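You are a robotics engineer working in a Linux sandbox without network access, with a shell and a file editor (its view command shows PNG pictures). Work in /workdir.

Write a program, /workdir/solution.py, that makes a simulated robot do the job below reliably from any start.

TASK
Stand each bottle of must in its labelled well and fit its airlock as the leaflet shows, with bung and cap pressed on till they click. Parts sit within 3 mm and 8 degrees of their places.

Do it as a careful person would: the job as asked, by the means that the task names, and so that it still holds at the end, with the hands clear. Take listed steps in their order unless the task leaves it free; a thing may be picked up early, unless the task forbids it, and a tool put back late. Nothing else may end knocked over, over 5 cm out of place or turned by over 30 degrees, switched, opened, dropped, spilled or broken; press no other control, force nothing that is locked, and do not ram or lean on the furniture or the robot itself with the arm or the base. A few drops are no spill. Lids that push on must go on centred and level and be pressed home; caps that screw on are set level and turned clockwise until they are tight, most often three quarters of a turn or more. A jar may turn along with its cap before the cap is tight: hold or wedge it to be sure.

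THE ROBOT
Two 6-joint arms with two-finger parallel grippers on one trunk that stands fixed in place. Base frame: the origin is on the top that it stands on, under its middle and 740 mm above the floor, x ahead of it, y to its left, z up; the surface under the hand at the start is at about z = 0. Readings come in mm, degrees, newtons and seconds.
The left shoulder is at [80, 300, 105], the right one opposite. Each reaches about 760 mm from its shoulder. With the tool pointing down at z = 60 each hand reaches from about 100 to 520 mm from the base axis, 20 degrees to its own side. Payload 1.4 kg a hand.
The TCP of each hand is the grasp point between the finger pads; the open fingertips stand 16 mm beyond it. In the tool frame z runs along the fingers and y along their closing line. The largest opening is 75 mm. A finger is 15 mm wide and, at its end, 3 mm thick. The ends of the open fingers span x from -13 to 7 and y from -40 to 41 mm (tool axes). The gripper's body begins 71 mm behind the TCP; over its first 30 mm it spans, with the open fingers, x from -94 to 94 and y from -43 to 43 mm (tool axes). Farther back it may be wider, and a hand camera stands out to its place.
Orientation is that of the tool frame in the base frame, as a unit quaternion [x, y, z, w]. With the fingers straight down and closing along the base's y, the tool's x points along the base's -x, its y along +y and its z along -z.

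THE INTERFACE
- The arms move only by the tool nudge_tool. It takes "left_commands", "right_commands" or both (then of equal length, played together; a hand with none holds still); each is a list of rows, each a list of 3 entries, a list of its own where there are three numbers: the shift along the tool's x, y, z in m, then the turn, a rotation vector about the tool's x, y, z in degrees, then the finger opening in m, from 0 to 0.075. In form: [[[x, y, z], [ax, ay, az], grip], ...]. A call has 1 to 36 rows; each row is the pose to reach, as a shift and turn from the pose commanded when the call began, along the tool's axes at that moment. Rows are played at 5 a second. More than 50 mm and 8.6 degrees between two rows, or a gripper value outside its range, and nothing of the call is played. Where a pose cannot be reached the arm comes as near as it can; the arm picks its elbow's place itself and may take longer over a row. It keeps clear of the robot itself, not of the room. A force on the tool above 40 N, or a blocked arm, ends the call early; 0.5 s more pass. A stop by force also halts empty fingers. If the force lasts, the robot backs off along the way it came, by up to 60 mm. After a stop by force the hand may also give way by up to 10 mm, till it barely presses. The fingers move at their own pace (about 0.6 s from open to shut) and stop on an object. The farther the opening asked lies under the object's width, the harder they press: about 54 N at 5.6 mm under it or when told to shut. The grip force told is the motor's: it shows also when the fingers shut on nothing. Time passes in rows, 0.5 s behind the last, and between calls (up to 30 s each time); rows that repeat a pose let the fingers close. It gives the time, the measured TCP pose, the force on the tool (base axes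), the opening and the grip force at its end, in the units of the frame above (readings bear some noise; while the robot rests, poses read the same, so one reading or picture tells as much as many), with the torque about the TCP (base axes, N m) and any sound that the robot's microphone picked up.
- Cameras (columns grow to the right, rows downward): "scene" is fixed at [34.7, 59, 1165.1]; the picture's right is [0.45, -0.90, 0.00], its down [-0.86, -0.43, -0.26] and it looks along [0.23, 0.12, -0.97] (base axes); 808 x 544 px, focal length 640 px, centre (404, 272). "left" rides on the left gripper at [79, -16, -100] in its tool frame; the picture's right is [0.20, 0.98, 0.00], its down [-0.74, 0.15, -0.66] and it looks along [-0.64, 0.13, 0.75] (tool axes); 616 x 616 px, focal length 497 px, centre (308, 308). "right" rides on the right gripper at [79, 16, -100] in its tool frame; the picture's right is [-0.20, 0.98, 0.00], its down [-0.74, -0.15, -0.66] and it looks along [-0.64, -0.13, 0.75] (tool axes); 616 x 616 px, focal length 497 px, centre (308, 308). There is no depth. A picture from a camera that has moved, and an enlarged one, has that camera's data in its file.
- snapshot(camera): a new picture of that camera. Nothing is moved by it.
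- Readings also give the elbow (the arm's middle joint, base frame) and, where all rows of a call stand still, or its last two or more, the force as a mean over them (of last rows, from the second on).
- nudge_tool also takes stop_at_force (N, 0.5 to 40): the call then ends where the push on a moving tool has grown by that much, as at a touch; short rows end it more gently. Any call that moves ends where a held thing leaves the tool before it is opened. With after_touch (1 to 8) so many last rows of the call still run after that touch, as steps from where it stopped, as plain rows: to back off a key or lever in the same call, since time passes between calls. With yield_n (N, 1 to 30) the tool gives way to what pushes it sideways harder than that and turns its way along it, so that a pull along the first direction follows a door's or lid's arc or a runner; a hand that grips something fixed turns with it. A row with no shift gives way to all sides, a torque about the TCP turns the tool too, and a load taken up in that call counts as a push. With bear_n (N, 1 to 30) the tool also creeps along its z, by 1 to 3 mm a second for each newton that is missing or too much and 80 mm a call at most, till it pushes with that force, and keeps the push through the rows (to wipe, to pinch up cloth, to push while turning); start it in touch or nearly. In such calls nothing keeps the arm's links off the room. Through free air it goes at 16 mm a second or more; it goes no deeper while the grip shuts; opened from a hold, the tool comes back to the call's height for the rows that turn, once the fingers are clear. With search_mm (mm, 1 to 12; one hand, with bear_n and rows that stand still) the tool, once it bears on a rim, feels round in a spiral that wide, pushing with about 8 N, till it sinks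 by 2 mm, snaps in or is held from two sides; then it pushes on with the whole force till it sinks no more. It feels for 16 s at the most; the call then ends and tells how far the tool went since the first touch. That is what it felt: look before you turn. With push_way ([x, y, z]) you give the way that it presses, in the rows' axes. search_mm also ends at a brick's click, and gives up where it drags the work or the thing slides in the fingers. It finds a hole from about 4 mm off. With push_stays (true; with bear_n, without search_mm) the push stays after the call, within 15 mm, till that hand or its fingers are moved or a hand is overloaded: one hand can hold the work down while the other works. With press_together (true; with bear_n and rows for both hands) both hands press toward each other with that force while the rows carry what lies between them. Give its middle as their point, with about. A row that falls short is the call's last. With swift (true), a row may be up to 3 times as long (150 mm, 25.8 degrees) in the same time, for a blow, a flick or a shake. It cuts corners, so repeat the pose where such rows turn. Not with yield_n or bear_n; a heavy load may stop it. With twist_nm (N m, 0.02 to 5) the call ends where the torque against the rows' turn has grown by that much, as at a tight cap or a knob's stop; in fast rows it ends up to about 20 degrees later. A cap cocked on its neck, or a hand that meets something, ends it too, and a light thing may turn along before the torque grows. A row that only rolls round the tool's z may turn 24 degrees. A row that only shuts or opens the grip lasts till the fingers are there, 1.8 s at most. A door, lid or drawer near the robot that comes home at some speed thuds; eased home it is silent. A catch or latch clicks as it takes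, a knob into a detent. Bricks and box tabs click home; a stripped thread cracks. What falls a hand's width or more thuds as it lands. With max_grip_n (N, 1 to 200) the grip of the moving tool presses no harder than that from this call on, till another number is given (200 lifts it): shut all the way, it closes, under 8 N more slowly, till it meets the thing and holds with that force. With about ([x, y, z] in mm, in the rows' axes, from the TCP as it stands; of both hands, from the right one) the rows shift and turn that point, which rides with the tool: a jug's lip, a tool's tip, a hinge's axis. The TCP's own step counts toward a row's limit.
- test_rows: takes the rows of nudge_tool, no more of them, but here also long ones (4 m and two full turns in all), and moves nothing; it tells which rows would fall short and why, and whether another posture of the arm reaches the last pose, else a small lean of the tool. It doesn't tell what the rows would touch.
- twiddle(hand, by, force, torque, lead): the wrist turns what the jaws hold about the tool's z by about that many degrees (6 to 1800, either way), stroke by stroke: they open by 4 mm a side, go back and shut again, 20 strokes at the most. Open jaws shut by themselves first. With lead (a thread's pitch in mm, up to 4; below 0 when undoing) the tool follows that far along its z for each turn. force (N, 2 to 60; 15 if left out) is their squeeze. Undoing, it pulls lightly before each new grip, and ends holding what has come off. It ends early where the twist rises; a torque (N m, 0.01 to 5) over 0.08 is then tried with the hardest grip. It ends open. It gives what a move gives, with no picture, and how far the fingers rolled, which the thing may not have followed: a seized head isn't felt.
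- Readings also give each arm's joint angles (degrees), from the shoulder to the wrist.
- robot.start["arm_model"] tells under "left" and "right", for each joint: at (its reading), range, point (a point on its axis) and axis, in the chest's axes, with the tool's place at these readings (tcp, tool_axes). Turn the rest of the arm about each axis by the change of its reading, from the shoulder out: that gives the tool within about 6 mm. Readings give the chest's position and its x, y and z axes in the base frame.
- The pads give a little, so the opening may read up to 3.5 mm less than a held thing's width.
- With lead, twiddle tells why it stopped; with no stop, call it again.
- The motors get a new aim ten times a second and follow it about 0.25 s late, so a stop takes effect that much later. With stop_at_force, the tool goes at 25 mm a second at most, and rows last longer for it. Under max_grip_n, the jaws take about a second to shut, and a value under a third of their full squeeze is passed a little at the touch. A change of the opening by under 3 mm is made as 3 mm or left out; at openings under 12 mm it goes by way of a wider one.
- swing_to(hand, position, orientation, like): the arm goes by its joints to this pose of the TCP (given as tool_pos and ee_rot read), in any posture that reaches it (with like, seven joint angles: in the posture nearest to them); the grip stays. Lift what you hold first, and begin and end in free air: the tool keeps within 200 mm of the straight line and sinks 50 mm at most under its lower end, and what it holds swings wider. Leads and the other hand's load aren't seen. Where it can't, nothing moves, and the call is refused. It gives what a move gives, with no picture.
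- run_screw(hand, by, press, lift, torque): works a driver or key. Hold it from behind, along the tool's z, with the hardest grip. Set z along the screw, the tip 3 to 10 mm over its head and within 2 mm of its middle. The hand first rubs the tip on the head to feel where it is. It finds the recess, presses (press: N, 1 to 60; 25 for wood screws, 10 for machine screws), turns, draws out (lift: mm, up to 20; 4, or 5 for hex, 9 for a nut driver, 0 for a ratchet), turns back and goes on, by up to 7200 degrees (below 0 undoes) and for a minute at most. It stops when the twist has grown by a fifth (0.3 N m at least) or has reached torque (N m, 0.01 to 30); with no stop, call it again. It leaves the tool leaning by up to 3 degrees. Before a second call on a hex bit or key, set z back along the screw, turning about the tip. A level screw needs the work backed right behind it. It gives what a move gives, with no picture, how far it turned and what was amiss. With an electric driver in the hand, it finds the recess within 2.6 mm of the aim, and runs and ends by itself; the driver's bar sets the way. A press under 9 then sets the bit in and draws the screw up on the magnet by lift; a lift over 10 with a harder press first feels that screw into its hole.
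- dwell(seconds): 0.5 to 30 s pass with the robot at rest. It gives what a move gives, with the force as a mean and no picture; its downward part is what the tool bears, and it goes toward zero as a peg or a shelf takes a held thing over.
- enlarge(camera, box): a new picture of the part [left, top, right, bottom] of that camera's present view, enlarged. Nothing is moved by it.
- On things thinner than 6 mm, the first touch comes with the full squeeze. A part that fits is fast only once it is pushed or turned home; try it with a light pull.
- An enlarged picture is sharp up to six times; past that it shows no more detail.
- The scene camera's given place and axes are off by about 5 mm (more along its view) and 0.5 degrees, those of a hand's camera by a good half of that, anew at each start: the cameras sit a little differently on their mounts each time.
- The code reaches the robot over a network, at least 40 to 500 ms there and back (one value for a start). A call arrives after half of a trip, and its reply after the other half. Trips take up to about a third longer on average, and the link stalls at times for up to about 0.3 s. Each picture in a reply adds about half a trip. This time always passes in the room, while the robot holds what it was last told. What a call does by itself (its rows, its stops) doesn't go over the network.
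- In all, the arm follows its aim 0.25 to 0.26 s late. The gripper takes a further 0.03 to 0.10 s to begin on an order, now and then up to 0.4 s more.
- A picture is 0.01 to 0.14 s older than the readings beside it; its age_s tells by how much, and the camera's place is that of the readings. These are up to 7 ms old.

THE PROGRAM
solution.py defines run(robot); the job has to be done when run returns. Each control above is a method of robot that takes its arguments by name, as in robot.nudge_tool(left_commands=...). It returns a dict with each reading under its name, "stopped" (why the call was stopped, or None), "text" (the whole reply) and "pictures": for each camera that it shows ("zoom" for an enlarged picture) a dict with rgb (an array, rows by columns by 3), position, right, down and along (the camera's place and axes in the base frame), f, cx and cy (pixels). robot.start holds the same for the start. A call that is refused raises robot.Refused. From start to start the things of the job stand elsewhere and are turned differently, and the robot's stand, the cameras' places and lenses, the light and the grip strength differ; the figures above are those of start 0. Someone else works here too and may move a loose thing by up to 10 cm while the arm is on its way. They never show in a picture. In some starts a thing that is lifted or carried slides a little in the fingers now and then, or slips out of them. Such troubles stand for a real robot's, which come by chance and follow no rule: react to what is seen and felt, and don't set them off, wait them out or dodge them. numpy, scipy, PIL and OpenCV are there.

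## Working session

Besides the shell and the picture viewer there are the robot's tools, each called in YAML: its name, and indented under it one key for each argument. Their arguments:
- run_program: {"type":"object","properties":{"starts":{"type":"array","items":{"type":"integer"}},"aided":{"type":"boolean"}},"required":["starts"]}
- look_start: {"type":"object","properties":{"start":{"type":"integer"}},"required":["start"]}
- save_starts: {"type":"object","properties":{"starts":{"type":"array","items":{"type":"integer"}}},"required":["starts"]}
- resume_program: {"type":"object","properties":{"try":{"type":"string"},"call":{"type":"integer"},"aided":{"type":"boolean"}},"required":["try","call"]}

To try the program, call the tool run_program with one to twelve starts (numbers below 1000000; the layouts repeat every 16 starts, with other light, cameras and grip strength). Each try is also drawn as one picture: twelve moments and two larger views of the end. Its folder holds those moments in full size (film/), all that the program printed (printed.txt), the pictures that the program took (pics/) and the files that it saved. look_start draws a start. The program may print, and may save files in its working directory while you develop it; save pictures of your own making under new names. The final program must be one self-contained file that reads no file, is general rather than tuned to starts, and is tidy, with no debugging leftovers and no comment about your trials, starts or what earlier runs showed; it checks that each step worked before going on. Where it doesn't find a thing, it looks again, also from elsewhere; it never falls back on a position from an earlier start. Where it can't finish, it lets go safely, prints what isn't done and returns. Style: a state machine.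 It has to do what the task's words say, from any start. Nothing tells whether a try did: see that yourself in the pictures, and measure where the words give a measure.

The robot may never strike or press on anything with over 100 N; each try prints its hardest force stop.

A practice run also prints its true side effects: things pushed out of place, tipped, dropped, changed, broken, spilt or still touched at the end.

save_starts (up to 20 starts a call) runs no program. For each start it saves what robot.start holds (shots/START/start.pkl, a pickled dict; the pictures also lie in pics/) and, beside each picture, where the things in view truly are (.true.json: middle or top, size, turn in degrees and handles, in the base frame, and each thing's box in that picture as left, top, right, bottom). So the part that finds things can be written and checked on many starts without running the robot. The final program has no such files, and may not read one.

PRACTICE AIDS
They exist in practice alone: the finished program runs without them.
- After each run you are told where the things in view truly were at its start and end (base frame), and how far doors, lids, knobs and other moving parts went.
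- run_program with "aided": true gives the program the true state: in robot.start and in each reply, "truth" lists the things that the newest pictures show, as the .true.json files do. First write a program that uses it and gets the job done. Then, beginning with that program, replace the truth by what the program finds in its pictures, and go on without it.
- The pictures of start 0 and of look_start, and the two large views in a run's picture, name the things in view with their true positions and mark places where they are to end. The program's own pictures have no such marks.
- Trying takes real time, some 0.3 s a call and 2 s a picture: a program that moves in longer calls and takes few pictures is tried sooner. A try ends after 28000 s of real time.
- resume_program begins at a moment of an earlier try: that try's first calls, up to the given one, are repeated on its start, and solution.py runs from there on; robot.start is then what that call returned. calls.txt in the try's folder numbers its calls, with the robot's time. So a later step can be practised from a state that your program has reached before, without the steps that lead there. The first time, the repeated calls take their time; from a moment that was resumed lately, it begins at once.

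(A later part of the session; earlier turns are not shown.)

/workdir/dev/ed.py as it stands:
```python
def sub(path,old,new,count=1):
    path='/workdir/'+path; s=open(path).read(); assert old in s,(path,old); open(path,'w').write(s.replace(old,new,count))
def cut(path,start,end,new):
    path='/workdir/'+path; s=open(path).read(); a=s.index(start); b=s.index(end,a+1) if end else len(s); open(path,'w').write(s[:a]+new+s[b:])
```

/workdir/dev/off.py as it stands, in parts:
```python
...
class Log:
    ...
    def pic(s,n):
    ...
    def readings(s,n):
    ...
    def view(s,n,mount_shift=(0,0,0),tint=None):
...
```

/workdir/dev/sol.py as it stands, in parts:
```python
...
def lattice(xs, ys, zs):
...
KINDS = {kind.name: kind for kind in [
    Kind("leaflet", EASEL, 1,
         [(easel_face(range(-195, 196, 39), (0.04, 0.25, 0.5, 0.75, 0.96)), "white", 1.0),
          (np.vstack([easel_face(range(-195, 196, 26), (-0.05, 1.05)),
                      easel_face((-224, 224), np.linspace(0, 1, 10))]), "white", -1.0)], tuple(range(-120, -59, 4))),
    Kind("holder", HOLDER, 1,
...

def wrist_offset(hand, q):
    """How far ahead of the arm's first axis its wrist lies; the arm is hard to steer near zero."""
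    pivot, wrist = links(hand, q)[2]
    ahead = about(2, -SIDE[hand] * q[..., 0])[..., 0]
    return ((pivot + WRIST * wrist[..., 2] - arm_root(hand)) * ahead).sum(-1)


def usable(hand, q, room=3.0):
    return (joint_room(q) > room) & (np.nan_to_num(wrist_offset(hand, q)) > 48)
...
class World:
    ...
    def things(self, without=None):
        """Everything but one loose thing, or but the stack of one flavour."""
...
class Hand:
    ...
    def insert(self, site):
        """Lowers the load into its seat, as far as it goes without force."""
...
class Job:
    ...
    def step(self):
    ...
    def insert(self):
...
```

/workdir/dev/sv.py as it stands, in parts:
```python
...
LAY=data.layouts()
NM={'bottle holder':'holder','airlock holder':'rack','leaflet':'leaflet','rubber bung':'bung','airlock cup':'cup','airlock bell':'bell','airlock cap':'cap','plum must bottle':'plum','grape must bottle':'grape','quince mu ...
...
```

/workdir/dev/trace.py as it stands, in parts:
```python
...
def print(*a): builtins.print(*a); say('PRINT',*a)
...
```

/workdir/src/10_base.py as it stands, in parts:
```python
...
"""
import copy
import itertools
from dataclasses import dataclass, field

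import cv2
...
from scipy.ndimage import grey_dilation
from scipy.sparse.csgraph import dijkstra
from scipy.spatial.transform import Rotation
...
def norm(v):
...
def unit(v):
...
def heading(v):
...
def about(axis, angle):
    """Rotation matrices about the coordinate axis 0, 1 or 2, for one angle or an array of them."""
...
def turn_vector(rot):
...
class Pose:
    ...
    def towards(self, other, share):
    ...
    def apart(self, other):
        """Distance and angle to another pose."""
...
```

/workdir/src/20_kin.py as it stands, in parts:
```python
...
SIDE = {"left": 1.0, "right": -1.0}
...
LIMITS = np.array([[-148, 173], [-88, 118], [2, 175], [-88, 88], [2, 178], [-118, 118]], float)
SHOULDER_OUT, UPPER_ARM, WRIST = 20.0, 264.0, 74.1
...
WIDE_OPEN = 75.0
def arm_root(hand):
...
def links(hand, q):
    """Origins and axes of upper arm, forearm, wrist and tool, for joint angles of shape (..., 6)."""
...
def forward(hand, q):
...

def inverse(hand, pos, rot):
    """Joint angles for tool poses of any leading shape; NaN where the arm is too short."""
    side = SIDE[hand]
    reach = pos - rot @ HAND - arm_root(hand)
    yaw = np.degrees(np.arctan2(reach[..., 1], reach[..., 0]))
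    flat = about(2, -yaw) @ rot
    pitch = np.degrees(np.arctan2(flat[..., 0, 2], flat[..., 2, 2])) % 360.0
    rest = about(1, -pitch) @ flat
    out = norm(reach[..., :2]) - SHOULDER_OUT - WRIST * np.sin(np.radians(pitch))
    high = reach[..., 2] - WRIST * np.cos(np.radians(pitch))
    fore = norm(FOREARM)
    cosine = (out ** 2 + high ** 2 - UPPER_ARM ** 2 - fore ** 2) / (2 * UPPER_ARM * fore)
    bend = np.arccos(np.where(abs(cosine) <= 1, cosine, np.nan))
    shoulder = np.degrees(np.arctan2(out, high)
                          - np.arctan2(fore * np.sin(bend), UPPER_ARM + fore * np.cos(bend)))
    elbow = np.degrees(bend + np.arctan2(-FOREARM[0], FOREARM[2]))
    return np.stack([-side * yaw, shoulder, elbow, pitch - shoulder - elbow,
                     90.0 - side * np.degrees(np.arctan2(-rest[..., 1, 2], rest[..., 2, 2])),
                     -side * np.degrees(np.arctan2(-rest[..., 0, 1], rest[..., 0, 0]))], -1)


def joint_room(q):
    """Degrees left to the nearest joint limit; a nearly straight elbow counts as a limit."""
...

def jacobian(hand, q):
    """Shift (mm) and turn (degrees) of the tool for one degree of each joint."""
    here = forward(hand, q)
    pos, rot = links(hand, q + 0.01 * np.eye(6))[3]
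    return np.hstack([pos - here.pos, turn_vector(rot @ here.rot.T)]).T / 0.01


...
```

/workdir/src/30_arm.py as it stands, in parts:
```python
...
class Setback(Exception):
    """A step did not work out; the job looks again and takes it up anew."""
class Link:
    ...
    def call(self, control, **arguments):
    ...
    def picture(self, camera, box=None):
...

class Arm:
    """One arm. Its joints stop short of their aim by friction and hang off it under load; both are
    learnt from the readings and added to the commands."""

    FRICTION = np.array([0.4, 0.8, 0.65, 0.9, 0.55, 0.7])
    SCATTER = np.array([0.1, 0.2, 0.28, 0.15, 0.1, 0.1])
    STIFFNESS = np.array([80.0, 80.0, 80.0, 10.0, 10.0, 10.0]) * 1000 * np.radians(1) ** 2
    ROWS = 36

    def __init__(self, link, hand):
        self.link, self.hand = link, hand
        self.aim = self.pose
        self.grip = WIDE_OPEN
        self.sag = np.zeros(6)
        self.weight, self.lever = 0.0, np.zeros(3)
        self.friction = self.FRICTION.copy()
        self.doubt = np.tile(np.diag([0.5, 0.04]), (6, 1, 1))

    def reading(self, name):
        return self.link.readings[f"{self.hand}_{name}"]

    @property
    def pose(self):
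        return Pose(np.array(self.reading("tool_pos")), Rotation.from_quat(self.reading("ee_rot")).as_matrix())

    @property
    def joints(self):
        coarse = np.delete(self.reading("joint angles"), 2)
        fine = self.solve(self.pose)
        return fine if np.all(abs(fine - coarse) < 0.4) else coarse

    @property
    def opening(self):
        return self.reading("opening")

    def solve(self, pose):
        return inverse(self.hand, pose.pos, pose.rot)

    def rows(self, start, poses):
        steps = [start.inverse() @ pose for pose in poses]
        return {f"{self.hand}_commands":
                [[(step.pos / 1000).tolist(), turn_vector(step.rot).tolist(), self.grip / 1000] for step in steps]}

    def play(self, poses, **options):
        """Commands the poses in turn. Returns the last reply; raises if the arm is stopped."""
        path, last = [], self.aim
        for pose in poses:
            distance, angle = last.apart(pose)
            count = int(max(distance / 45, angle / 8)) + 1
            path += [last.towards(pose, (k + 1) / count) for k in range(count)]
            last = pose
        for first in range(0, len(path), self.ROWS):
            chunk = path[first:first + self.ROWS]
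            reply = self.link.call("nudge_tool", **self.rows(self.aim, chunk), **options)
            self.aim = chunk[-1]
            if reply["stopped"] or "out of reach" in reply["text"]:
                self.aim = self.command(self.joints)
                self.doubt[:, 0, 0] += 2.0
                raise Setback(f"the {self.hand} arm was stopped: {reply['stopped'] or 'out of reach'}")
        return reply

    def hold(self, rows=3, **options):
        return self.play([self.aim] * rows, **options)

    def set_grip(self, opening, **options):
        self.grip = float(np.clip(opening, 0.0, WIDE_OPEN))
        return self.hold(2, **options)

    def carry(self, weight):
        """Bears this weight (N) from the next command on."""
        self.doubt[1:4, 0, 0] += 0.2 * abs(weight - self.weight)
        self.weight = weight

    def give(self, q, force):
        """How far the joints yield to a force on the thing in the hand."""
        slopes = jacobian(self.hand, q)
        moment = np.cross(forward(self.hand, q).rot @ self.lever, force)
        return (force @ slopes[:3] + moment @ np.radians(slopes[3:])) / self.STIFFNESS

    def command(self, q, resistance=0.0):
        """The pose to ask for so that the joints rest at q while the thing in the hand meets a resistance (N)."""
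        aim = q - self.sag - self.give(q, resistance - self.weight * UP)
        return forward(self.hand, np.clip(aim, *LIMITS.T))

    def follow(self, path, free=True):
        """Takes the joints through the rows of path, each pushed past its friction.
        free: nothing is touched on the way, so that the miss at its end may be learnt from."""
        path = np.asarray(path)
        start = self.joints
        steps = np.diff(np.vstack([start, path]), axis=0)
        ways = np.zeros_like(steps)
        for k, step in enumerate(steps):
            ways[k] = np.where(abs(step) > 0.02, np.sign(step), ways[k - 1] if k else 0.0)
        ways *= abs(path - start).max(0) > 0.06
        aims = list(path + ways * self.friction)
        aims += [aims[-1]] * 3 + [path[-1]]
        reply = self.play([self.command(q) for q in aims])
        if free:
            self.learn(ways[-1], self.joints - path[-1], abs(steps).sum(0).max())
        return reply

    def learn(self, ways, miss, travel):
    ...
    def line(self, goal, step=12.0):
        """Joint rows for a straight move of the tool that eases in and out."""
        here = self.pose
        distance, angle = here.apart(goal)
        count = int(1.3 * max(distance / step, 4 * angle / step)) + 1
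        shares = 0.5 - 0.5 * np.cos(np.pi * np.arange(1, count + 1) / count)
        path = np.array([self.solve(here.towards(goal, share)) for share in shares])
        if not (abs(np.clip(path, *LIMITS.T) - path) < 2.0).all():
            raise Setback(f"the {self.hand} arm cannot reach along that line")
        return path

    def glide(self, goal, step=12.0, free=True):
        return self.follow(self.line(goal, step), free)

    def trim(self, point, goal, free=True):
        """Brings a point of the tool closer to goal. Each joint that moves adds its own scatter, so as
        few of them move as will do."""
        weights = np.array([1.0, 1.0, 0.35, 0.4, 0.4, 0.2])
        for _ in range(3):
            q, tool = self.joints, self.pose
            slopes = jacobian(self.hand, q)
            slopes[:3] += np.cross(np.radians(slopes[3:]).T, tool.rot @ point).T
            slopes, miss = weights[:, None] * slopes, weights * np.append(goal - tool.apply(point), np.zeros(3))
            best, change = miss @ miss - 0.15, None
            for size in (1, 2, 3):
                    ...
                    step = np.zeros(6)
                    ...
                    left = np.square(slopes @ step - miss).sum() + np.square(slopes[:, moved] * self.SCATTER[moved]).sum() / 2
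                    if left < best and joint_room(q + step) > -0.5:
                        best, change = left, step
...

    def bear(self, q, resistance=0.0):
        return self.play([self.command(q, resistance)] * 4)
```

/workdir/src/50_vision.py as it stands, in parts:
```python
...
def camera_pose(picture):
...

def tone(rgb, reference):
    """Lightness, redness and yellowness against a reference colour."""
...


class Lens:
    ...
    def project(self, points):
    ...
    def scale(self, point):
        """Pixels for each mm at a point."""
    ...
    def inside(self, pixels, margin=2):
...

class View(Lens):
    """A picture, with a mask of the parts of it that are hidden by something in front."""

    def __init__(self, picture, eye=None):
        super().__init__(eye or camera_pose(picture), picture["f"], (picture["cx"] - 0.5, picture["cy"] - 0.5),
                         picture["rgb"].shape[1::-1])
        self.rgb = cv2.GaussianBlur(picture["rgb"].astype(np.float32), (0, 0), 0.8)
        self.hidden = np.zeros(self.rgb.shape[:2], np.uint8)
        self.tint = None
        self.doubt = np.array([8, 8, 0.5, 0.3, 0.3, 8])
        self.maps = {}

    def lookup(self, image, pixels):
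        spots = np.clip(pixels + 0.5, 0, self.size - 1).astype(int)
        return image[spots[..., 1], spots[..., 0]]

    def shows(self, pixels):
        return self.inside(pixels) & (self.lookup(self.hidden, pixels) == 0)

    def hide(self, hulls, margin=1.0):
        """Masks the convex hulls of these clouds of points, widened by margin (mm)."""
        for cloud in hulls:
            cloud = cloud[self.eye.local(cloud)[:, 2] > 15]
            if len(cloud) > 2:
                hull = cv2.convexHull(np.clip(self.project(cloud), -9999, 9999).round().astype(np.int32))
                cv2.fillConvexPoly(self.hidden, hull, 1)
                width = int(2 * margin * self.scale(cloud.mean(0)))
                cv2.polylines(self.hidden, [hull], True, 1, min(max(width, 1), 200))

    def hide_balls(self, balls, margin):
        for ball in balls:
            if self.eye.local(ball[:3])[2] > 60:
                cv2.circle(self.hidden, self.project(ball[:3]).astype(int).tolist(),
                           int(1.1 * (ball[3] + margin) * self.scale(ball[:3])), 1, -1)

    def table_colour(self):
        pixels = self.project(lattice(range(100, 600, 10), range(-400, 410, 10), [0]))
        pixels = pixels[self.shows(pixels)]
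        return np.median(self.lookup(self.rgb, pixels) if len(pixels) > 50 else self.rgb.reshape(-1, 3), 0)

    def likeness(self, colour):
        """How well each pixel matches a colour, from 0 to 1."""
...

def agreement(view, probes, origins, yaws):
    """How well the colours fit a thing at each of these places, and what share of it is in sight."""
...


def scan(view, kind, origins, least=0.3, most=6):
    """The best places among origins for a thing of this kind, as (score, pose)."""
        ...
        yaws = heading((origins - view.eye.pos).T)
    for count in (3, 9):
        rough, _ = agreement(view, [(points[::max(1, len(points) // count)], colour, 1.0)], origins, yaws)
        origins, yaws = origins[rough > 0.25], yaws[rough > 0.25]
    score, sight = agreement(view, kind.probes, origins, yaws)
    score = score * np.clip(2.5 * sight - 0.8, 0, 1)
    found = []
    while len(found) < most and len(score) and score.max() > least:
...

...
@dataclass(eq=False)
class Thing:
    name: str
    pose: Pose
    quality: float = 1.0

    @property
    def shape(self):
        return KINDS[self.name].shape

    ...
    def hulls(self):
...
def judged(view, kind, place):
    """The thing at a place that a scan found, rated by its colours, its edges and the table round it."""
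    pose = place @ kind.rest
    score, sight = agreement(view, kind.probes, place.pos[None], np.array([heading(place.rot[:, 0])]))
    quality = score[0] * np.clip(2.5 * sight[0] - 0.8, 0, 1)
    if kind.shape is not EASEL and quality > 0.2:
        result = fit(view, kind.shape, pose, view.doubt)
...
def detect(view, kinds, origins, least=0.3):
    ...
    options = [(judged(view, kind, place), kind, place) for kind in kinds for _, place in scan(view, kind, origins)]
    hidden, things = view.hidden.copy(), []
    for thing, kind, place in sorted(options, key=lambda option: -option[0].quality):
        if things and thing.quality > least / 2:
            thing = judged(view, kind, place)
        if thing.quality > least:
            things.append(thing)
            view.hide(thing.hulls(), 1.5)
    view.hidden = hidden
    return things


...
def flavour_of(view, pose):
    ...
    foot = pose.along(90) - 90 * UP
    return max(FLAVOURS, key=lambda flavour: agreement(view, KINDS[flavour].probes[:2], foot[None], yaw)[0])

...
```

```bash
cd /workdir && cat dev/t17.py; cat dev/t16.py; cat dev/sv.py | head -60; ls runs | tr '\n' ' '; ls dev | tr '\n' ' '; cat shots/100/pics/*scene.true.json | head -c 1500
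```

```text
from off import *
import re,sv
from scipy.optimize import least_squares
def data(run,lay):
    L=Log(run); T=sv.LAY[str(lay)]; H=[u for u in T if u['name']=='bottle holder'][0]; hp=Pose(np.array(H['centre'])*[1,1,0],about(2,H['yaw']))
    true={'BOTTLE':[],'BUNG':[],'CUP':[],'BELL':[],'CAP':[],'HOLDER':[hp.pos+38*UP]}
    for u in T:
        n=sv.NM[u['name']]; c=np.array(u['centre'])
        if n in FLAVOURS: true['BOTTLE'].append(c+(106.5-71)*UP)
        elif n.upper() in true and n!='holder' and c[2]>u['size'][2]/2-1 and u.get('tilt',0)<10: true[n.upper()].append(c)
    below={'BOTTLE':116.5,'BUNG':150,'~CUP':144+42,'HOLDER':None}
    out={'left':[],'right':[]}; state=''; fits=[]; shut=False
    for l in open(L.dir+'/dev.txt'):
        n=int(l[1:l.index(']')]) if l[0]=='[' else 0
        if 'STATE' in l: state=l.split()[2]; shut=False
        if ' shut ' in l: shut=True
        m=re.search(r'fit (\S+) s(\S+) v(\S+) at \[(.*?)\] lean \[(.*?)\]',l)
        if not m: continue
        nm,s,v=m[1],float(m[2]),float(m[3]); p=np.array(m[4].split(),float); lean=np.array(m[5].split(),float); first=not fits or fits[-1]!=n; fits.append(n)
        if s<(.55 if 'BOTTLE' in nm else .75): continue
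        h=L.L[n][1]['camera']; r=L.readings(n); tool=rd(r,h); q=inverse(h,tool.pos,tool.rot)
        if state=='fetch' and not shut: c=true.get(nm,[])
        elif nm=='HOLDER': c=true[nm]
        elif state=='carry' and not first and nm in below: c=[hp.apply([w,0,below[nm]]) for w in WELLS]
        else: continue
        if not len(c): continue
        d=norm(np.array(c)-p)
        if d.min()>45: continue
        if out[h] and abs(out[h][-1][0]-q).max()<12: continue
        a=np.radians(lean); out[h].append((q,p,np.append(a,np.sqrt(1-a@a)),c[d.argmin()],n,nm,state))
    return out
def torques(h,q):
    (sh,up),(el,fo),(pv,wr),(tcp,tool)=links(h,q); side=SIDE[h]
    com=tcp+tool@[-40,0,-110]; g=-UP
    ax=[-side*UP,up[:,1],up[:,1],up[:,1],-side*wr[:,0],-side*tool[:,2]]; wrist=pv+WRIST*wr[:,2]
    pts=[arm_root(h),sh,el,pv,wrist,wrist]
    ms=[(1.0,com,5),(.4,wrist,3),(.9,(el+pv)/2,2),(1.0,(sh+el)/2,1)]
    return np.array([sum(m*np.cross(c-pts[j],g)@ax[j] for m,c,k in ms if j<=k) for j in range(6)])/100
def resid(h,D,dq,rot=np.zeros(3)):
    R=[]
    for q,p,a,c,*_ in D:
        E=forward(h,q+dq(q))@Pose(np.zeros(3),turn(rot))@forward(h,q).inverse()
        R.append(np.concatenate([E.apply(p)-c,np.degrees((E.rot@a)[:2])]))
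    return np.array(R)
if __name__=='__main__':
  for run,lay in (('021',12),('022_start33',1),('022_start36',4),('022_start32',0)):
    for h,D in data(run,lay).items():
        if len(D)<6: continue
        W=np.array([1,1,1,2.5,2.5]); raw=resid(h,D,lambda q:0)
        a=least_squares(lambda x:np.append((resid(h,D,lambda q:x)*W).ravel(),x/3),np.zeros(6),loss='soft_l1')
        b=least_squares(lambda x:np.append((resid(h,D,lambda q:x[:6]+x[6:12]*torques(h,q))*W).ravel(),x/2),np.zeros(12),loss='soft_l1')
        f=lambda R:np.sqrt((R**2).mean(0)).round(1)
        print(run,h,len(D),'raw',f(raw),'\n   off',a.x,f(resid(h,D,lambda q:a.x)),'\n   flex',b.x[:6],b.x[7:],f(resid(h,D,lambda q:b.x[:6]+b.x[6:]*torques(h,q))))
from off import *
import sv,time
from types import SimpleNamespace as NS
class FakeCam(HandCamera):
    def __init__(s,h):
        st=pickle.load(open('/workdir/shots/0/start.pkl','rb')); p=st['pictures'][h]
        s.mount=rd(st,h).inverse()@camera_pose(p); s.optics=p['f'],(p['cx']-.5,p['cy']-.5),(616,616)
def world(k):
    W=World()
    for u in sv.LAY[str(k)]:
        n=sv.NM[u['name']]; c=np.array(u['centre']); th=Thing(n,Pose(c-[0,0,u['size'][2]/2],about(2,u['yaw'])))
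        if n=='holder': W.holder=th
        else: W.others.append(th)
    W.wells=dict(zip(FLAVOURS,WELLS)); return W
def planner(W): return Planner(W,{h:NS(offset=np.zeros(3),arm=NS(joints=REST),parking=REST,camera=FakeCam(h)) for h in SIDE})
if __name__=='__main__':
  for k in range(16):
    W=world(k); P=planner(W); out=[]; t0=time.time()
    for f in FLAVOURS:
        W.built={g:int(g!=f) for g in FLAVOURS}; S=P.seatings(f,0)
        for h in SIDE:
            b=min([s for s in S.values() if s.hand==h],key=lambda s:s.cost,default=None)
            if b: v=P.lookouts(b,f); out.append('%s%d n%d %s'%(h[0],b.tilt,len(v),'%.2f'%v[0][0] if v else '-'))
        out.append('|')
    print(k,*out,'%.1fs'%(time.time()-t0))
import sys; sys.path.insert(0,'/workdir/dev')
from sol import *
import data,time
from mont import mont
np.set_printoptions(precision=2,suppress=True,linewidth=170)
LAY=data.layouts()
NM={'bottle holder':'holder','airlock holder':'rack','leaflet':'leaflet','rubber bung':'bung','airlock cup':'cup','airlock bell':'bell','airlock cap':'cap','plum must bottle':'plum','grape must bottle':'grape','quince must bottle':'quince'}
def mosaic(whole,tiles):
    big=np.zeros((1088,1616,3),np.uint8); f=2*whole['f']
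    for t in tiles:
        k=f/t['f']; M=np.array([[k,0,808-.5-k*(t['cx']-.5)],[0,k,544-.5-k*(t['cy']-.5)]])
        cv2.warpAffine(t['rgb'],M,(1616,1088),big,cv2.INTER_LINEAR,cv2.BORDER_TRANSPARENT)
    return {**whole,'rgb':big,'f':f,'cx':808,'cy':544}
def hide_arms(v,r):
    for h in SIDE:
        q=np.delete(r[h+'_joint angles'],2); C,R=body_balls(h,q,hand_balls(h,75)); C=np.vstack([C,arm_root(h),arm_root(h)-[0,0,60],[0,0,20]]); R=np.r_[R,50,45,55]
        for c,rr in zip(C,R):
            if v.eye.local(c)[2]>60: cv2.circle(v.hidden,tuple(v.project(c).astype(int).tolist()),int((rr+10)*v.scale(c)*1.1),1,-1)
def scenes():
    for d in data.survey_dirs():
        st,log=data.load_log(d); s=int(d.split('start')[1]); rd=log[17][3]
        v=View(mosaic(log[18][3]['pictures']['scene'],[r['pictures']['zoom'] for n,c,k,r in log[19:23]])); hide_arms(v,rd); v.tint=v.table_colour()
        yield s,v
def canvas(v,shade=True):
    im=v.rgb[...,::-1].astype(np.uint8).copy()
    if shade: im[v.hidden>0]//=2
    return im
def dots(im,px,col=(0,255,0),r=1):
    for p in px:
        if np.isfinite(p).all() and abs(p).max()<9000: cv2.circle(im,tuple(np.round(p*8).astype(int).tolist()),int(8*r),col,-1,cv2.LINE_AA,3)
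    return im
002_start1 003_start1 004_start12 005_start12 006_start0 006_start3 006_start4 006_start5 007_start0 007_start5 008_start16 008_start19 008_start20 008_start21 008_start23 008_start24 008_start25 008_start30 009_start16 009_start19 010_start17 010_start18 010_start20 010_start21 010_start22 010_start23 010_start24 010_start25 010_start26 010_start27 010_start28 010_start29 011_start30 011_start31 012_start12 013_start12 014_start12 015_start12 016_start12 017_start12 018_start12 019_start12 020_start44 021_start44 022_start32 022_start33 022_start34 022_start35 022_start36 022_start37 022_start38 022_start39 027_start37 028_start33 __pycache__ build.py cal.py col1.py data.py devlog.py dims.py dims2.py dims3.py e_survey.py ed.py exp.py f1.py fing.py fing2.py fing3.py fingX.npy kin.py last.sh layouts.json lg.sh maps.py mont.py off.py sb.py sol.py sv.py t1.py t10.py t11.py t12.py t13.py t14.py t15.py t16.py t17.py t18.py t19.py t2.py t3.py t4.py t5.py t6.py t7.py t8.py t9.py trace.py vis0.py x1.py x2.py x3.py x4.py x_common.py {"time_s": 0.0, "things": [{"name": "bottle holder", "centre": [297.0, -27.0, 19.0], "size": [288.0, 96.0, 38.0], "yaw": -107.0, "tilt": 0, "foot_top_z": [0.0, 38.0], "box": [368, 189, 441, 317]}, {"name": "plum must bottle", "centre": [232.0, 211.0, 71.0], "size": [60.0, 60.0, 142.0], "yaw": 97.0, "tilt": 0, "foot_top_z": [0.0, 142.0], "box": [305, 151, 337, 210]}, {"name": "airlock bell", "centre": [152.0, -125.0, 17.0], "size": [19.0, 19.0, 33.0], "yaw": -94.0, "tilt": 0, "foot_top_z": [0.0, 33.0], "box": [380, 312, 390, 328]}, {"name": "grape must bottle", "centre": [323.0, 241.0, 71.0], "size": [60.0, 60.0, 142.0], "yaw": 79.0, "tilt": 0, "foot_top_z": [0.0, 142.0], "box": [333, 124, 362, 183]}, {"name": "airlock cup", "centre": [466.0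, -218.0, 32.0], "size": [34.0, 34.0, 64.0], "yaw": 42.0, "tilt": 0, "foot_top_z": [0.0, 64.0], "box": [526, 258, 546, 275]}, {"name": "airlock bell", "centre": [358.0, -307.0, 17.0], "size": [19.0, 19.0, 33.0], "yaw": 6.0, "tilt": 0, "foot_top_z": [0.0, 33.0], "box": [519, 320, 531, 336]}, {"name": "quince must bottle", "centre": [438.0, 397.0, 71.0], "size": [60.0, 60.0, 142.0], "yaw": 154.0, "tilt": 0, "foot_top_z": [0.0, 142.0], "box": [335, 78, 363, 120]}, {"name": "airlock cup", "centre": [173.0, -527.0, 32.0], "size": [34.0, 34.0, 64.0], "yaw": 143.0, "tilt": 0, "foot_top_z": [0.0, 64.0], "box": [524, 457, 547, 483]}, {"name": "airlock bell", "centre": [193.0, -404.0, 17.0], "size": [19.0, 19.0, 33.0], "yaw": 116.0, "tilt": 0, "foot_
```

```bash
cd /workdir && for r in runs/021* runs/022*; do echo $r $(wc -l < $r/calls.txt) $(tail -1 $r/calls.txt | cut -c1-100) $(ls $r/pics/*.png | wc -l); done; ls runs/022_start35; tail -c 600 runs/022_start35/printed.txt; tail -5 runs/022_start35/dev.txt | cut -c1-200; df -h /workdir | tail -1; python3 - <<'E'
import sys; sys.path.insert(0,'/workdir/dev')
import sv,numpy as np
for k,L in sv.LAY.items():
    P=np.array([u['centre'] for u in L if u['name'] not in('leaflet',)])
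    H=[u for u in L if u['name']=='bottle holder'][0]; E=[u for u in L if u['name']=='leaflet']
    print(k,'x',P[:,0].min(),P[:,0].max(),'y',P[:,1].min(),P[:,1].max(),'holder',H['centre'][:2],H['yaw'],'easel',E[0]['centre'][:2] if E else None,[ (sv.NM[u['name']],u['centre'][2]-u['size'][2]/2) for u in L if abs(u['centre'][2]-u['size'][2]/2)>1.1], sorted(set(u['name'] for u in L)-set(sv.NM)))
E
```

```text
runs/021_start44 946 946 1676.9 s nudge_tool 321
runs/022_start32 1036 1036 2523.8 s enlarge 572
runs/022_start33 1053 1053 2111.5 s nudge_tool 384
runs/022_start34 259 259 565.5 s nudge_tool 131
runs/022_start35 128 128 345.3 s enlarge 96
runs/022_start36 860 860 1825.2 s nudge_tool 350
runs/022_start37 67 67 126.8 s nudge_tool 40
runs/022_start38 253 253 589.6 s nudge_tool 147
runs/022_start39 291 291 572.8 s nudge_tool 137
calls.txt
dev.txt
film
film.png
map
pics
printed.txt
solution.py
state
[105] STATE choose t=296
[110]   map +  -  missing ['holder']
[110] STATE survey t=296
[116]   map +  - bell(293,-358) missing ['bell', 'holder']
[122]   map + plum(396,-26)0.39 grape(82,-2)0.30 - plum(386,-39) grape(76,-11) bell(331,-422) missing ['bell', 'holder']
/dev/vda        252G  4.3G   77G   6% /
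0 x 155.0 599.0 y -421.0 494.0 holder [294.0, 241.0] 76.0 easel None [('cup', -15.0)] []
1 x 115.0 619.0 y -460.0 395.0 holder [299.0, 87.0] -93.0 easel None [] []
2 x 110.0 510.0 y -383.0 513.0 holder [282.0, 137.0] -85.0 easel None [('cup', 8.0)] []
3 x 108.0 518.0 y -714.0 245.0 holder [210.0, -116.0] -176.0 easel [676.0, -124.0] [] []
4 x 152.0 528.0 y -527.0 425.0 holder [297.0, -27.0] -107.0 easel [712.0, -3.0] [] []
5 x 150.0 544.0 y -535.0 400.0 holder [256.0, -52.0] -20.0 easel [610.0, -105.0] [] []
6 x 92.0 604.0 y -281.0 647.0 holder [349.0, 186.0] -87.0 easel [653.0, 267.0] [('cup', 8.0)] []
7 x 111.0 582.0 y -204.0 636.0 holder [374.0, 202.0] -8.0 easel [708.0, 190.0] [('cup', -15.0)] []
8 x 66.0 559.0 y -509.0 227.0 holder [168.0, 0.0] 85.0 easel [672.0, -14.0] [('cup', -15.0)] []
9 x 138.0 626.0 y -469.0 436.0 holder [301.0, 77.0] 72.0 easel None [] []
10 x 121.0 575.0 y -264.0 561.0 holder [307.0, 204.0] -89.0 easel [691.0, 108.0] [] []
11 x 116.0 573.0 y -471.0 339.0 holder [315.0, 1.0] -96.0 easel [677.0, -101.0] [] []
12 x 86.0 504.0 y -494.0 378.0 holder [294.0, -24.0] -86.0 easel [692.0, 65.0] [] []
13 x 160.0 532.0 y -483.0 547.0 holder [295.0, 54.0] -85.0 easel [671.0, -5.0] [] []
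14 x 122.0 580.0 y -671.0 106.0 holder [310.0, -200.0] -90.0 easel None [] []
15 x 129.0 629.0 y -146.0 806.0 holder [216.0, 226.0] -88.0 easel [703.0, 400.0] [('cup', -15.0), ('cup', 8.0)] []
```

```bash
cd /workdir && cat dev/x4.py; cat runs/028*/dev.txt | tail -40 | cut -c1-220; python3 - <<'E'
import sys; sys.path.insert(0,'/workdir/dev')
from off import *
L=Log('021')
for n in range(1,12):
    c,k,r=L.L[n]
    if 'pictures' in r and r['pictures']:
        p=L.pic(n) if n in L.files else None
        print(n,c,k if c!='nudge_tool' else '',None if p is None else (p['rgb'].shape,p['f'],p['cx'],p['cy']), list(r.keys())[:30])
    else: print(n,c,list(r.keys()))
E
```

```text
def run(robot):
    link=Link(robot); a=Arm(link,'left'); q=a.joints
    a.lever=np.array([0,0,11.7]); a.grip=0; a.weight=0.1
    a.aim=a.command(q,15*UP)
    for F in (18,21,24,27,30,33):
        fs=list(np.linspace(15,F,int((F-15)/3)+1))[1:]; P=[a.command(q,f*UP) for f in fs+[F]*4+fs[::-1][1:]+[15]*2]
        r=link.call('nudge_tool',**a.rows(a.aim,P))
        builtins.print(F,'far %.0f'%P[len(fs)].apart(a.pose)[0],r['stopped'],r.get('heard'),r['left_contact_force'],r['left_tool_pos'],r['time_s'])
        if r['stopped'] or r.get('heard'): break
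[2]    text: None ['heard: snap']
1 snapshot {'camera': 'left'} ((616, 616, 3), 496.7, 308.0, 308.0) ['stopped', 'text', 'taken', 'pictures']
2 snapshot {'camera': 'right'} ((616, 616, 3), 496.7, 308.0, 308.0) ['stopped', 'text', 'taken', 'pictures']
3 snapshot {'camera': 'scene'} ((544, 808, 3), 505.9, 404.0, 272.0) ['stopped', 'text', 'taken', 'pictures']
4 enlarge {'camera': 'scene', 'box': [0, 0, 440, 296]} ((544, 808, 3), 928.9, 741.9, 499.5) ['stopped', 'text', '1.84 times; it has an f, cx and cy of its own', 'pictures']
5 enlarge {'camera': 'scene', 'box': [0, 247, 440, 544]} ((544, 808, 3), 926.6, 740.0, 45.8) ['stopped', 'text', '1.83 times; it has an f, cx and cy of its own', 'pictures']
6 enlarge {'camera': 'scene', 'box': [367, 0, 808, 296]} ((544, 808, 3), 926.8, 67.8, 498.4) ['stopped', 'text', '1.83 times; it has an f, cx and cy of its own', 'pictures']
7 enlarge {'camera': 'scene', 'box': [367, 247, 808, 544]} ((544, 808, 3), 926.6, 68.0, 45.8) ['stopped', 'text', '1.83 times; it has an f, cx and cy of its own', 'pictures']
8 snapshot {'camera': 'left'} ((616, 616, 3), 496.7, 308.0, 308.0) ['stopped', 'text', 'taken', 'pictures']
9 nudge_tool ['stopped', 'text', 'time_s', 'left_tool_pos', 'left_ee_rot', 'left_contact_force', 'left_mean force', 'left_moment', 'left_opening', 'left_grasp_force', 'left_joint angles', 'left_elbow', 'right_tool_pos', 'right_ee_rot', 'right_contact_force', 'right_mean force', 'right_moment', 'right_opening', 'right_grasp_force', 'right_joint angles', 'right_elbow', "left joints allow a turn about the tool's z of", 'chest position', 'chest axes', 'pictures']
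10 snapshot {'camera': 'left'} ((616, 616, 3), 496.7, 308.0, 308.0) ['stopped', 'text', 'taken', 'pictures']
11 nudge_tool ['stopped', 'text', 'time_s', 'left_tool_pos', 'left_ee_rot', 'left_contact_force', 'left_moment', 'left_opening', 'left_grasp_force', 'left_joint angles', 'left_elbow', 'right_tool_pos', 'right_ee_rot', 'right_contact_force', 'right_moment', 'right_opening', 'right_grasp_force', 'right_joint angles', 'right_elbow', "left joints allow a turn about the tool's z of", 'chest position', 'chest axes', 'pictures']
```

```bash
cd /workdir && cp -r src dev/src_022 && grep -n "" runs/022_start33/dev.txt | grep -E "STATE press|PRINT|snap" | cut -c1-150 | head -40; grep -rn "swing_to" dev/*.py | head; python3 - <<'E'
import sys; sys.path.insert(0,'/workdir/dev')
from off import *
L=Log('022_start33')
for n,(c,k,r) in L.L.items():
    if r.get('stopped'): print(n,c,r['stopped']); print(r['text'][:1200]); break
E
```

```text
131:[171] PRINT Setback in carry: the quince is not to be seen where it should be
137:[182] PRINT Setback in carry: the holder below is not to be seen where it should be
143:[193] PRINT Setback in carry: the holder below is not to be seen where it should be
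202:[248] PRINT Setback in fetch: the bung is not to be seen where it should be
240:[288] STATE press t=604
245:[294]    text: None ['heard: snap']
284:[334] STATE press t=694
288:[339]    text: None ['heard: snap']
333:[379] STATE press t=784
337:[383] PRINT Setback in press: the left arm was stopped: stopped in row 4 (left hand): the arm was blocked; the commanded pose is now the measured 
372:[405] STATE press t=830
379:[409] PRINT Setback in press: the left arm was stopped: stopped in row 4 (left hand): the arm was blocked; the commanded pose is now the measured 
409:[428] STATE press t=873
416:[432] PRINT Setback in press: the left arm was stopped: stopped in row 4 (left hand): the arm was blocked; the commanded pose is now the measured 
446:[449] STATE press t=910
453:[453] PRINT Setback in press: the left arm was stopped: stopped in row 4 (left hand): the arm was blocked; the commanded pose is now the measured 
576:[540] PRINT Setback in fetch: the cup is not to be seen where it should be
713:[653] PRINT Setback in carry: the bung below is not to be seen where it should be
1113:[906] STATE press t=1819
1117:[909]    text: None ['heard: snap', 'stops so far: 4']
1237:[990] STATE press t=1984
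1249:[997]    text: None ['heard: snap', 'stops so far: 4']
1320:[1040] STATE press t=2082
1326:[1044]    text: None ['heard: snap', 'stops so far: 4']
1345:[1053] PRINT Not done: the bung of the quince must is not quite home
dev/exp.py:23:        s.call('swing_to',hand=h,position=[float(x) for x in p],orientation=Rot.from_matrix(R).as_quat().tolist()); s.rep(h,'swing')
383 nudge_tool stopped in row 4 (left hand): the arm was blocked; the commanded pose is now the measured one
time_s: 792.5
left_tool_pos: [291.1, -6.1, 178.7]
left_ee_rot: [0.4, 0.783, -0.194, 0.435]
left_contact_force: [-0.1, 0.8, 2.9]
left_mean force: [0.38, -0.97, 15.49]
left_moment: [0.02, 0.01, 0.05]
left_opening: 30.0
left_grasp_force: 53.2
left_joint angles: [54.2, -14.3, 0.0, 121.2, 16.4, 92.6, -1.3]
left_elbow: [34.0, 336.9, 361.0]
right_tool_pos: [277.7, -301.0, 651.2]
right_ee_rot: [0.0, 0.573, -0.001, 0.82]
right_contact_force: [-0.4, 0.5, -0.6]
right_mean force: [0.05, -0.02, -0.15]
right_moment: [0.0, 0.04, -0.04]
right_opening: 75.0
right_grasp_force: 0.1
right_joint angles: [-0.7, -15.6, 0.0, 35.6, 49.8, 89.4, 0.1]
right_elbow: [8.9, -298.9, 359.0]
left joints allow a turn about the tool's z of: [120.0, -120.0]
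chest position: [0.1, -0.1, 105.0]
chest axes: [[1.0, 0.0, 0.0], [0.0, 1.0, 0.0], [0.0, 0.0, 1.0]]
stops so far: 1
stopped in row 4 (left hand): the arm was blocked; the commanded pose is now the measured one
```

```bash
cd /workdir/dev && python3 - <<'E'
from ed import *
# ---- kinematics
sub('src/20_kin.py','''def inverse(hand, pos, rot):''','''def correction(hand, q, zero):
    """What takes the tool from where it is read to where it is, if the joints lie zero beyond their readings q."""
    return forward(hand, q + zero) @ forward(hand, q).inverse()


def inverse(hand, pos, rot):''')
cut('src/30_arm.py','class Arm:','    def hold(','''class Arm:
    """One arm. Its joints lie a constant angle (zero) off their readings. They also stop short of their
    aim by friction and hang off it under load; both are learnt from the readings and added to the commands."""

    FRICTION = np.array([0.4, 0.8, 0.65, 0.9, 0.55, 0.7])
    SCATTER = np.array([0.1, 0.2, 0.28, 0.15, 0.1, 0.1])
    STIFFNESS = np.array([80.0, 80.0, 80.0, 10.0, 10.0, 10.0]) * 1000 * np.radians(1) ** 2
    ROWS = 36

    def __init__(self, link, hand):
        self.link, self.hand = link, hand
        self.aim = self.read_pose
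        self.grip = WIDE_OPEN
        self.zero, self.sag = np.zeros(6), np.zeros(6)
        self.weight, self.lever = 0.0, np.zeros(3)
        self.friction = self.FRICTION.copy()
        self.doubt = np.tile(np.diag([0.5, 0.04]), (6, 1, 1))

    def reading(self, name):
        return self.link.readings[f"{self.hand}_{name}"]

    @property
    def read_pose(self):
        return Pose(np.array(self.reading("tool_pos")), Rotation.from_quat(self.reading("ee_rot")).as_matrix())

    @property
    def read_joints(self):
        coarse = np.delete(self.reading("joint angles"), 2)
        fine = self.solve(self.read_pose)
        return fine if np.all(abs(fine - coarse) < 0.4) else coarse

    @property
    def pose(self):
        return correction(self.hand, self.read_joints, self.zero) @ self.read_pose

    @property
    def joints(self):
        return self.read_joints + self.zero

    @property
    def opening(self):
        return self.reading("opening")

    def solve(self, pose):
        return inverse(self.hand, pose.pos, pose.rot)

    def slack(self, q):
        return joint_room(q - self.zero)

    def usable(self, q, slack=3.0):
        return (self.slack(q) > slack) & (np.nan_to_num(wrist_offset(self.hand, q - self.zero)) > 48)

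    def rows(self, start, poses):
        steps = [start.inverse() @ pose for pose in poses]
        return {f"{self.hand}_commands":
                [[(step.pos / 1000).tolist(), turn_vector(step.rot).tolist(), self.grip / 1000] for step in steps]}

    def play(self, poses, **options):
        """Commands the poses in turn; raises if the arm is stopped short of the last."""
        path, last = [], self.aim
        for pose in poses:
            distance, angle = last.apart(pose)
            count = int(max(distance / 45, angle / 8)) + 1
            path += [last.towards(pose, (k + 1) / count) for k in range(count)]
            last = pose
        for first in range(0, len(path), self.ROWS):
            chunk = path[first:first + self.ROWS]
            reply = self.link.call("nudge_tool", **self.rows(self.aim, chunk), **options)
            self.aim = chunk[-1]
            if reply["stopped"] or "out of reach" in reply["text"]:
                self.aim = self.command(self.joints)
                self.doubt[:, 0, 0] += 2.0
                if "blocked" not in str(reply["stopped"]) or self.read_pose.apart(path[-1])[0] > 20:
                    raise Setback(f"the {self.hand} arm was stopped: {reply['stopped'] or 'out of reach'}")
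                return

''')
sub('src/30_arm.py','''        return self.play([self.aim] * rows, **options)''','''        self.play([self.aim] * rows, **options)''')
sub('src/30_arm.py','''        return self.hold(2, **options)''','''        self.hold(2, **options)''')
sub('src/30_arm.py','aim = q - self.sag - self.give(','aim = q - self.zero - self.sag - self.give(')
sub('src/30_arm.py','''        reply = self.play([self.command(q) for q in aims])''','''        self.play([self.command(q) for q in aims])''')
sub('src/30_arm.py','''abs(steps).sum(0).max())
        return reply
''','''abs(steps).sum(0).max())
''')
sub('src/30_arm.py','''        if not (abs(np.clip(path, *LIMITS.T) - path) < 2.0).all():''','''        if not (abs(np.clip(path - self.zero, *LIMITS.T) + self.zero - path) < 2.0).all():''')
sub('src/30_arm.py','''        return self.follow(self.line(goal, step), free)''','''        self.follow(self.line(goal, step), free)''')
sub('src/30_arm.py','joint_room(q + step) > -0.5','self.slack(q + step) > -0.5')
cut('src/30_arm.py','    def bear(',None,'''    def bear(self, q, resistance=0.0):
        self.play([self.command(q, resistance)] * 4)

    def stroke(self, q, way, force):
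        """One push with this force (N) against a resistance from way, which builds up and eases off again."""
        ramp = list(np.linspace(8.0, force, int((force - 8) / 3.2) + 2))
        self.play([self.command(q, share * way) for share in ramp + [force] * 4 + ramp[::-1] + ramp[:1]])


''')
sub('src/20_kin.py','''def jacobian(''','''def wrist_offset(hand, q):
    """How far ahead of the arm's first axis its wrist lies; the arm is hard to steer near zero."""
    pivot, wrist = links(hand, q)[2]
    ahead = about(2, -SIDE[hand] * q[..., 0])[..., 0]
    return ((pivot + WRIST * wrist[..., 2] - arm_root(hand)) * ahead).sum(-1)


def jacobian(''')

# ---- vision
cut('src/50_vision.py','class View(Lens):','    def lookup(','''class View(Lens):
    """A picture, with a mask of the parts of it that are hidden by something in front.
    doubt: how far (mm, degrees) a thing may lie from the place on the table at which it shows."""

    def __init__(self, picture, camera=None, told=None, joints=None):
        """told: the camera's pose as the readings have it; joints: those of the arm that carries it."""
        self.camera, self.told, self.joints = camera, told or camera_pose(picture), joints
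        super().__init__(self.told, *optics(picture))
        self.rgb = cv2.GaussianBlur(picture["rgb"].astype(np.float32), (0, 0), 0.8)
        self.hidden = np.zeros(self.rgb.shape[:2], np.uint8)
        self.close = joints is not None
        self.doubt = np.array([10, 10, 8, 3, 3, 8] if self.close else [8, 8, 0.5, 0.3, 0.3, 8])
        self.tint = None
        self.maps = {}

    def place(self):
        """Puts the view where its camera is now known to have been."""
        self.eye = self.camera.corrected(self, self.camera.error)
        return self

    @contextmanager
    def masking(self):
        """What is hidden within this block shows again after it."""
        hidden = self.hidden.copy()
        try:
            yield
        finally:
            self.hidden = hidden

    def covers(self, points):
        """Which of the points are in the picture, and near enough to tell small things apart."""
        return self.inside(self.project(points)) & (norm(points - self.eye.pos) < (640 if self.close else np.inf))

    def blur(self, point):
        """How well (mm) this view tells where on the table a thing at this point stands."""
        return np.hypot(2.5, 2.0 / self.scale(point)) / max(unit(self.eye.pos - point)[2], 0.2)

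''')
sub('src/50_vision.py','''def tone(rgb''','''def optics(picture):
    """Focal length, centre and size."""
    return picture["f"], (picture["cx"] - 0.5, picture["cy"] - 0.5), picture["rgb"].shape[1::-1]


def tone(rgb''')
sub('src/50_vision.py','''        pixels = self.project(lattice(range(100, 600, 10), range(-400, 410, 10), [0]))
        pixels = pixels[self.shows(pixels)]
        return np.median(self.lookup(self.rgb, pixels) if len(pixels) > 50 else self.rgb.reshape(-1, 3), 0)
''','''        for side in (400, 700):
            pixels = self.project(lattice(range(100, 560, 10), range(-side, side + 1, 10), [0]))
            pixels = pixels[self.shows(pixels)]
            if len(pixels) > 150:
                return np.median(self.lookup(self.rgb, pixels), 0)
        return np.median(self.rgb.reshape(-1, 3), 0)
''')
sub('src/50_vision.py','''    for count in (3, 9):
        rough, _ = agreement(view, [(points[::max(1, len(points) // count)], colour, 1.0)], origins, yaws)
        origins, yaws = origins[rough > 0.25], yaws[rough > 0.25]
    score, sight = agreement(view, kind.probes, origins, yaws)
    score = score * np.clip(2.5 * sight - 0.8, 0, 1)
''','''    for count in (3, 9):
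        kept = rating(view, [(points[::max(1, len(points) // count)], colour, 1.0)], origins, yaws, False) > 0.25
        origins, yaws = origins[kept], yaws[kept]
    score = rating(view, kind.probes, origins, yaws)
''')
cut('src/50_vision.py','def agreement(','def scan(','''def rating(view, probes, origins, yaws, whole=True):
    """How well the colours fit a thing at each of these places; whole marks it down as far as it is out of sight."""
    if len(origins) > 20000:
        parts = zip(np.array_split(origins, 8), np.array_split(yaws, 8))
        return np.concatenate([rating(view, probes, *part, whole) for part in parts])
    turns = about(2, yaws).swapaxes(1, 2)
    score, sight = 0.0, 1.0
    for points, colour, weight in probes:
        pixels = view.project(origins[:, None] + points @ turns)
        shown = view.shows(pixels)
        total = (view.lookup(view.likeness(colour), pixels) * shown).sum(1)
        score = score + weight * (total + (0.0 if weight > 0 else 0.5)) / (shown.sum(1) + 0.5)
        if weight > 0 and whole:
            sight = np.minimum(sight, shown.mean(1))
    return score * np.clip(2.5 * sight - 0.8, 0, 1)


''')
sub('src/50_vision.py','''    score, sight = agreement(view, kind.probes, place.pos[None], np.array([heading(place.rot[:, 0])]))
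    quality = score[0] * np.clip(2.5 * sight[0] - 0.8, 0, 1)
''','''    quality = rating(view, kind.probes, place.pos[None], np.array([heading(place.rot[:, 0])]))[0]
''')
sub('src/50_vision.py','agreement(view, KINDS[flavour].probes[:2], foot[None], yaw)[0])','rating(view, KINDS[flavour].probes[:2], foot[None], yaw, False)[0])')
sub('src/50_vision.py','''class Thing:
    name: str
    pose: Pose
    quality: float = 1.0
''','''class Thing:
    """blur: how well (mm) its place is known; overhead: whether the scene camera has made it out."""
    name: str
    pose: Pose
    quality: float = 1.0
    blur: float = 0.0
    overhead: bool = False
''')
sub('src/50_vision.py','''    hidden, things = view.hidden.copy(), []
    for thing, kind, place in sorted(options, key=lambda option: -option[0].quality):
        if things and thing.quality > least / 2:
            thing = judged(view, kind, place)
        if thing.quality > least:
            things.append(thing)
            view.hide(thing.hulls(), 1.5)
    view.hidden = hidden
    return things
''','''    things = []
    with view.masking():
        for thing, kind, place in sorted(options, key=lambda option: -option[0].quality):
            if things and thing.quality > least / 2:
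                thing = judged(view, kind, place)
            if thing.quality > least:
                things.append(thing)
                view.hide(thing.hulls(), 1.5)
    return things
''')
sub('src/10_base.py','import copy\nimport itertools\n','import itertools\nfrom contextlib import contextmanager\n')
sub('src/10_base.py','from scipy.sparse','from scipy.optimize import least_squares\nfrom scipy.sparse')
E
grep -n "copy\.\|copy(" ../src/*.py | head -20
```

```text
../src/30_arm.py:48:        self.friction = self.FRICTION.copy()
../src/50_vision.py:62:        hidden = self.hidden.copy()
../src/77_world.py:130:        hidden = view.hidden.copy()
../src/77_world.py:162:            hidden = view.hidden.copy()
../src/80_hand.py:91:        hidden = view.hidden.copy()
../src/80_hand.py:94:            view.hidden = hidden.copy()
```

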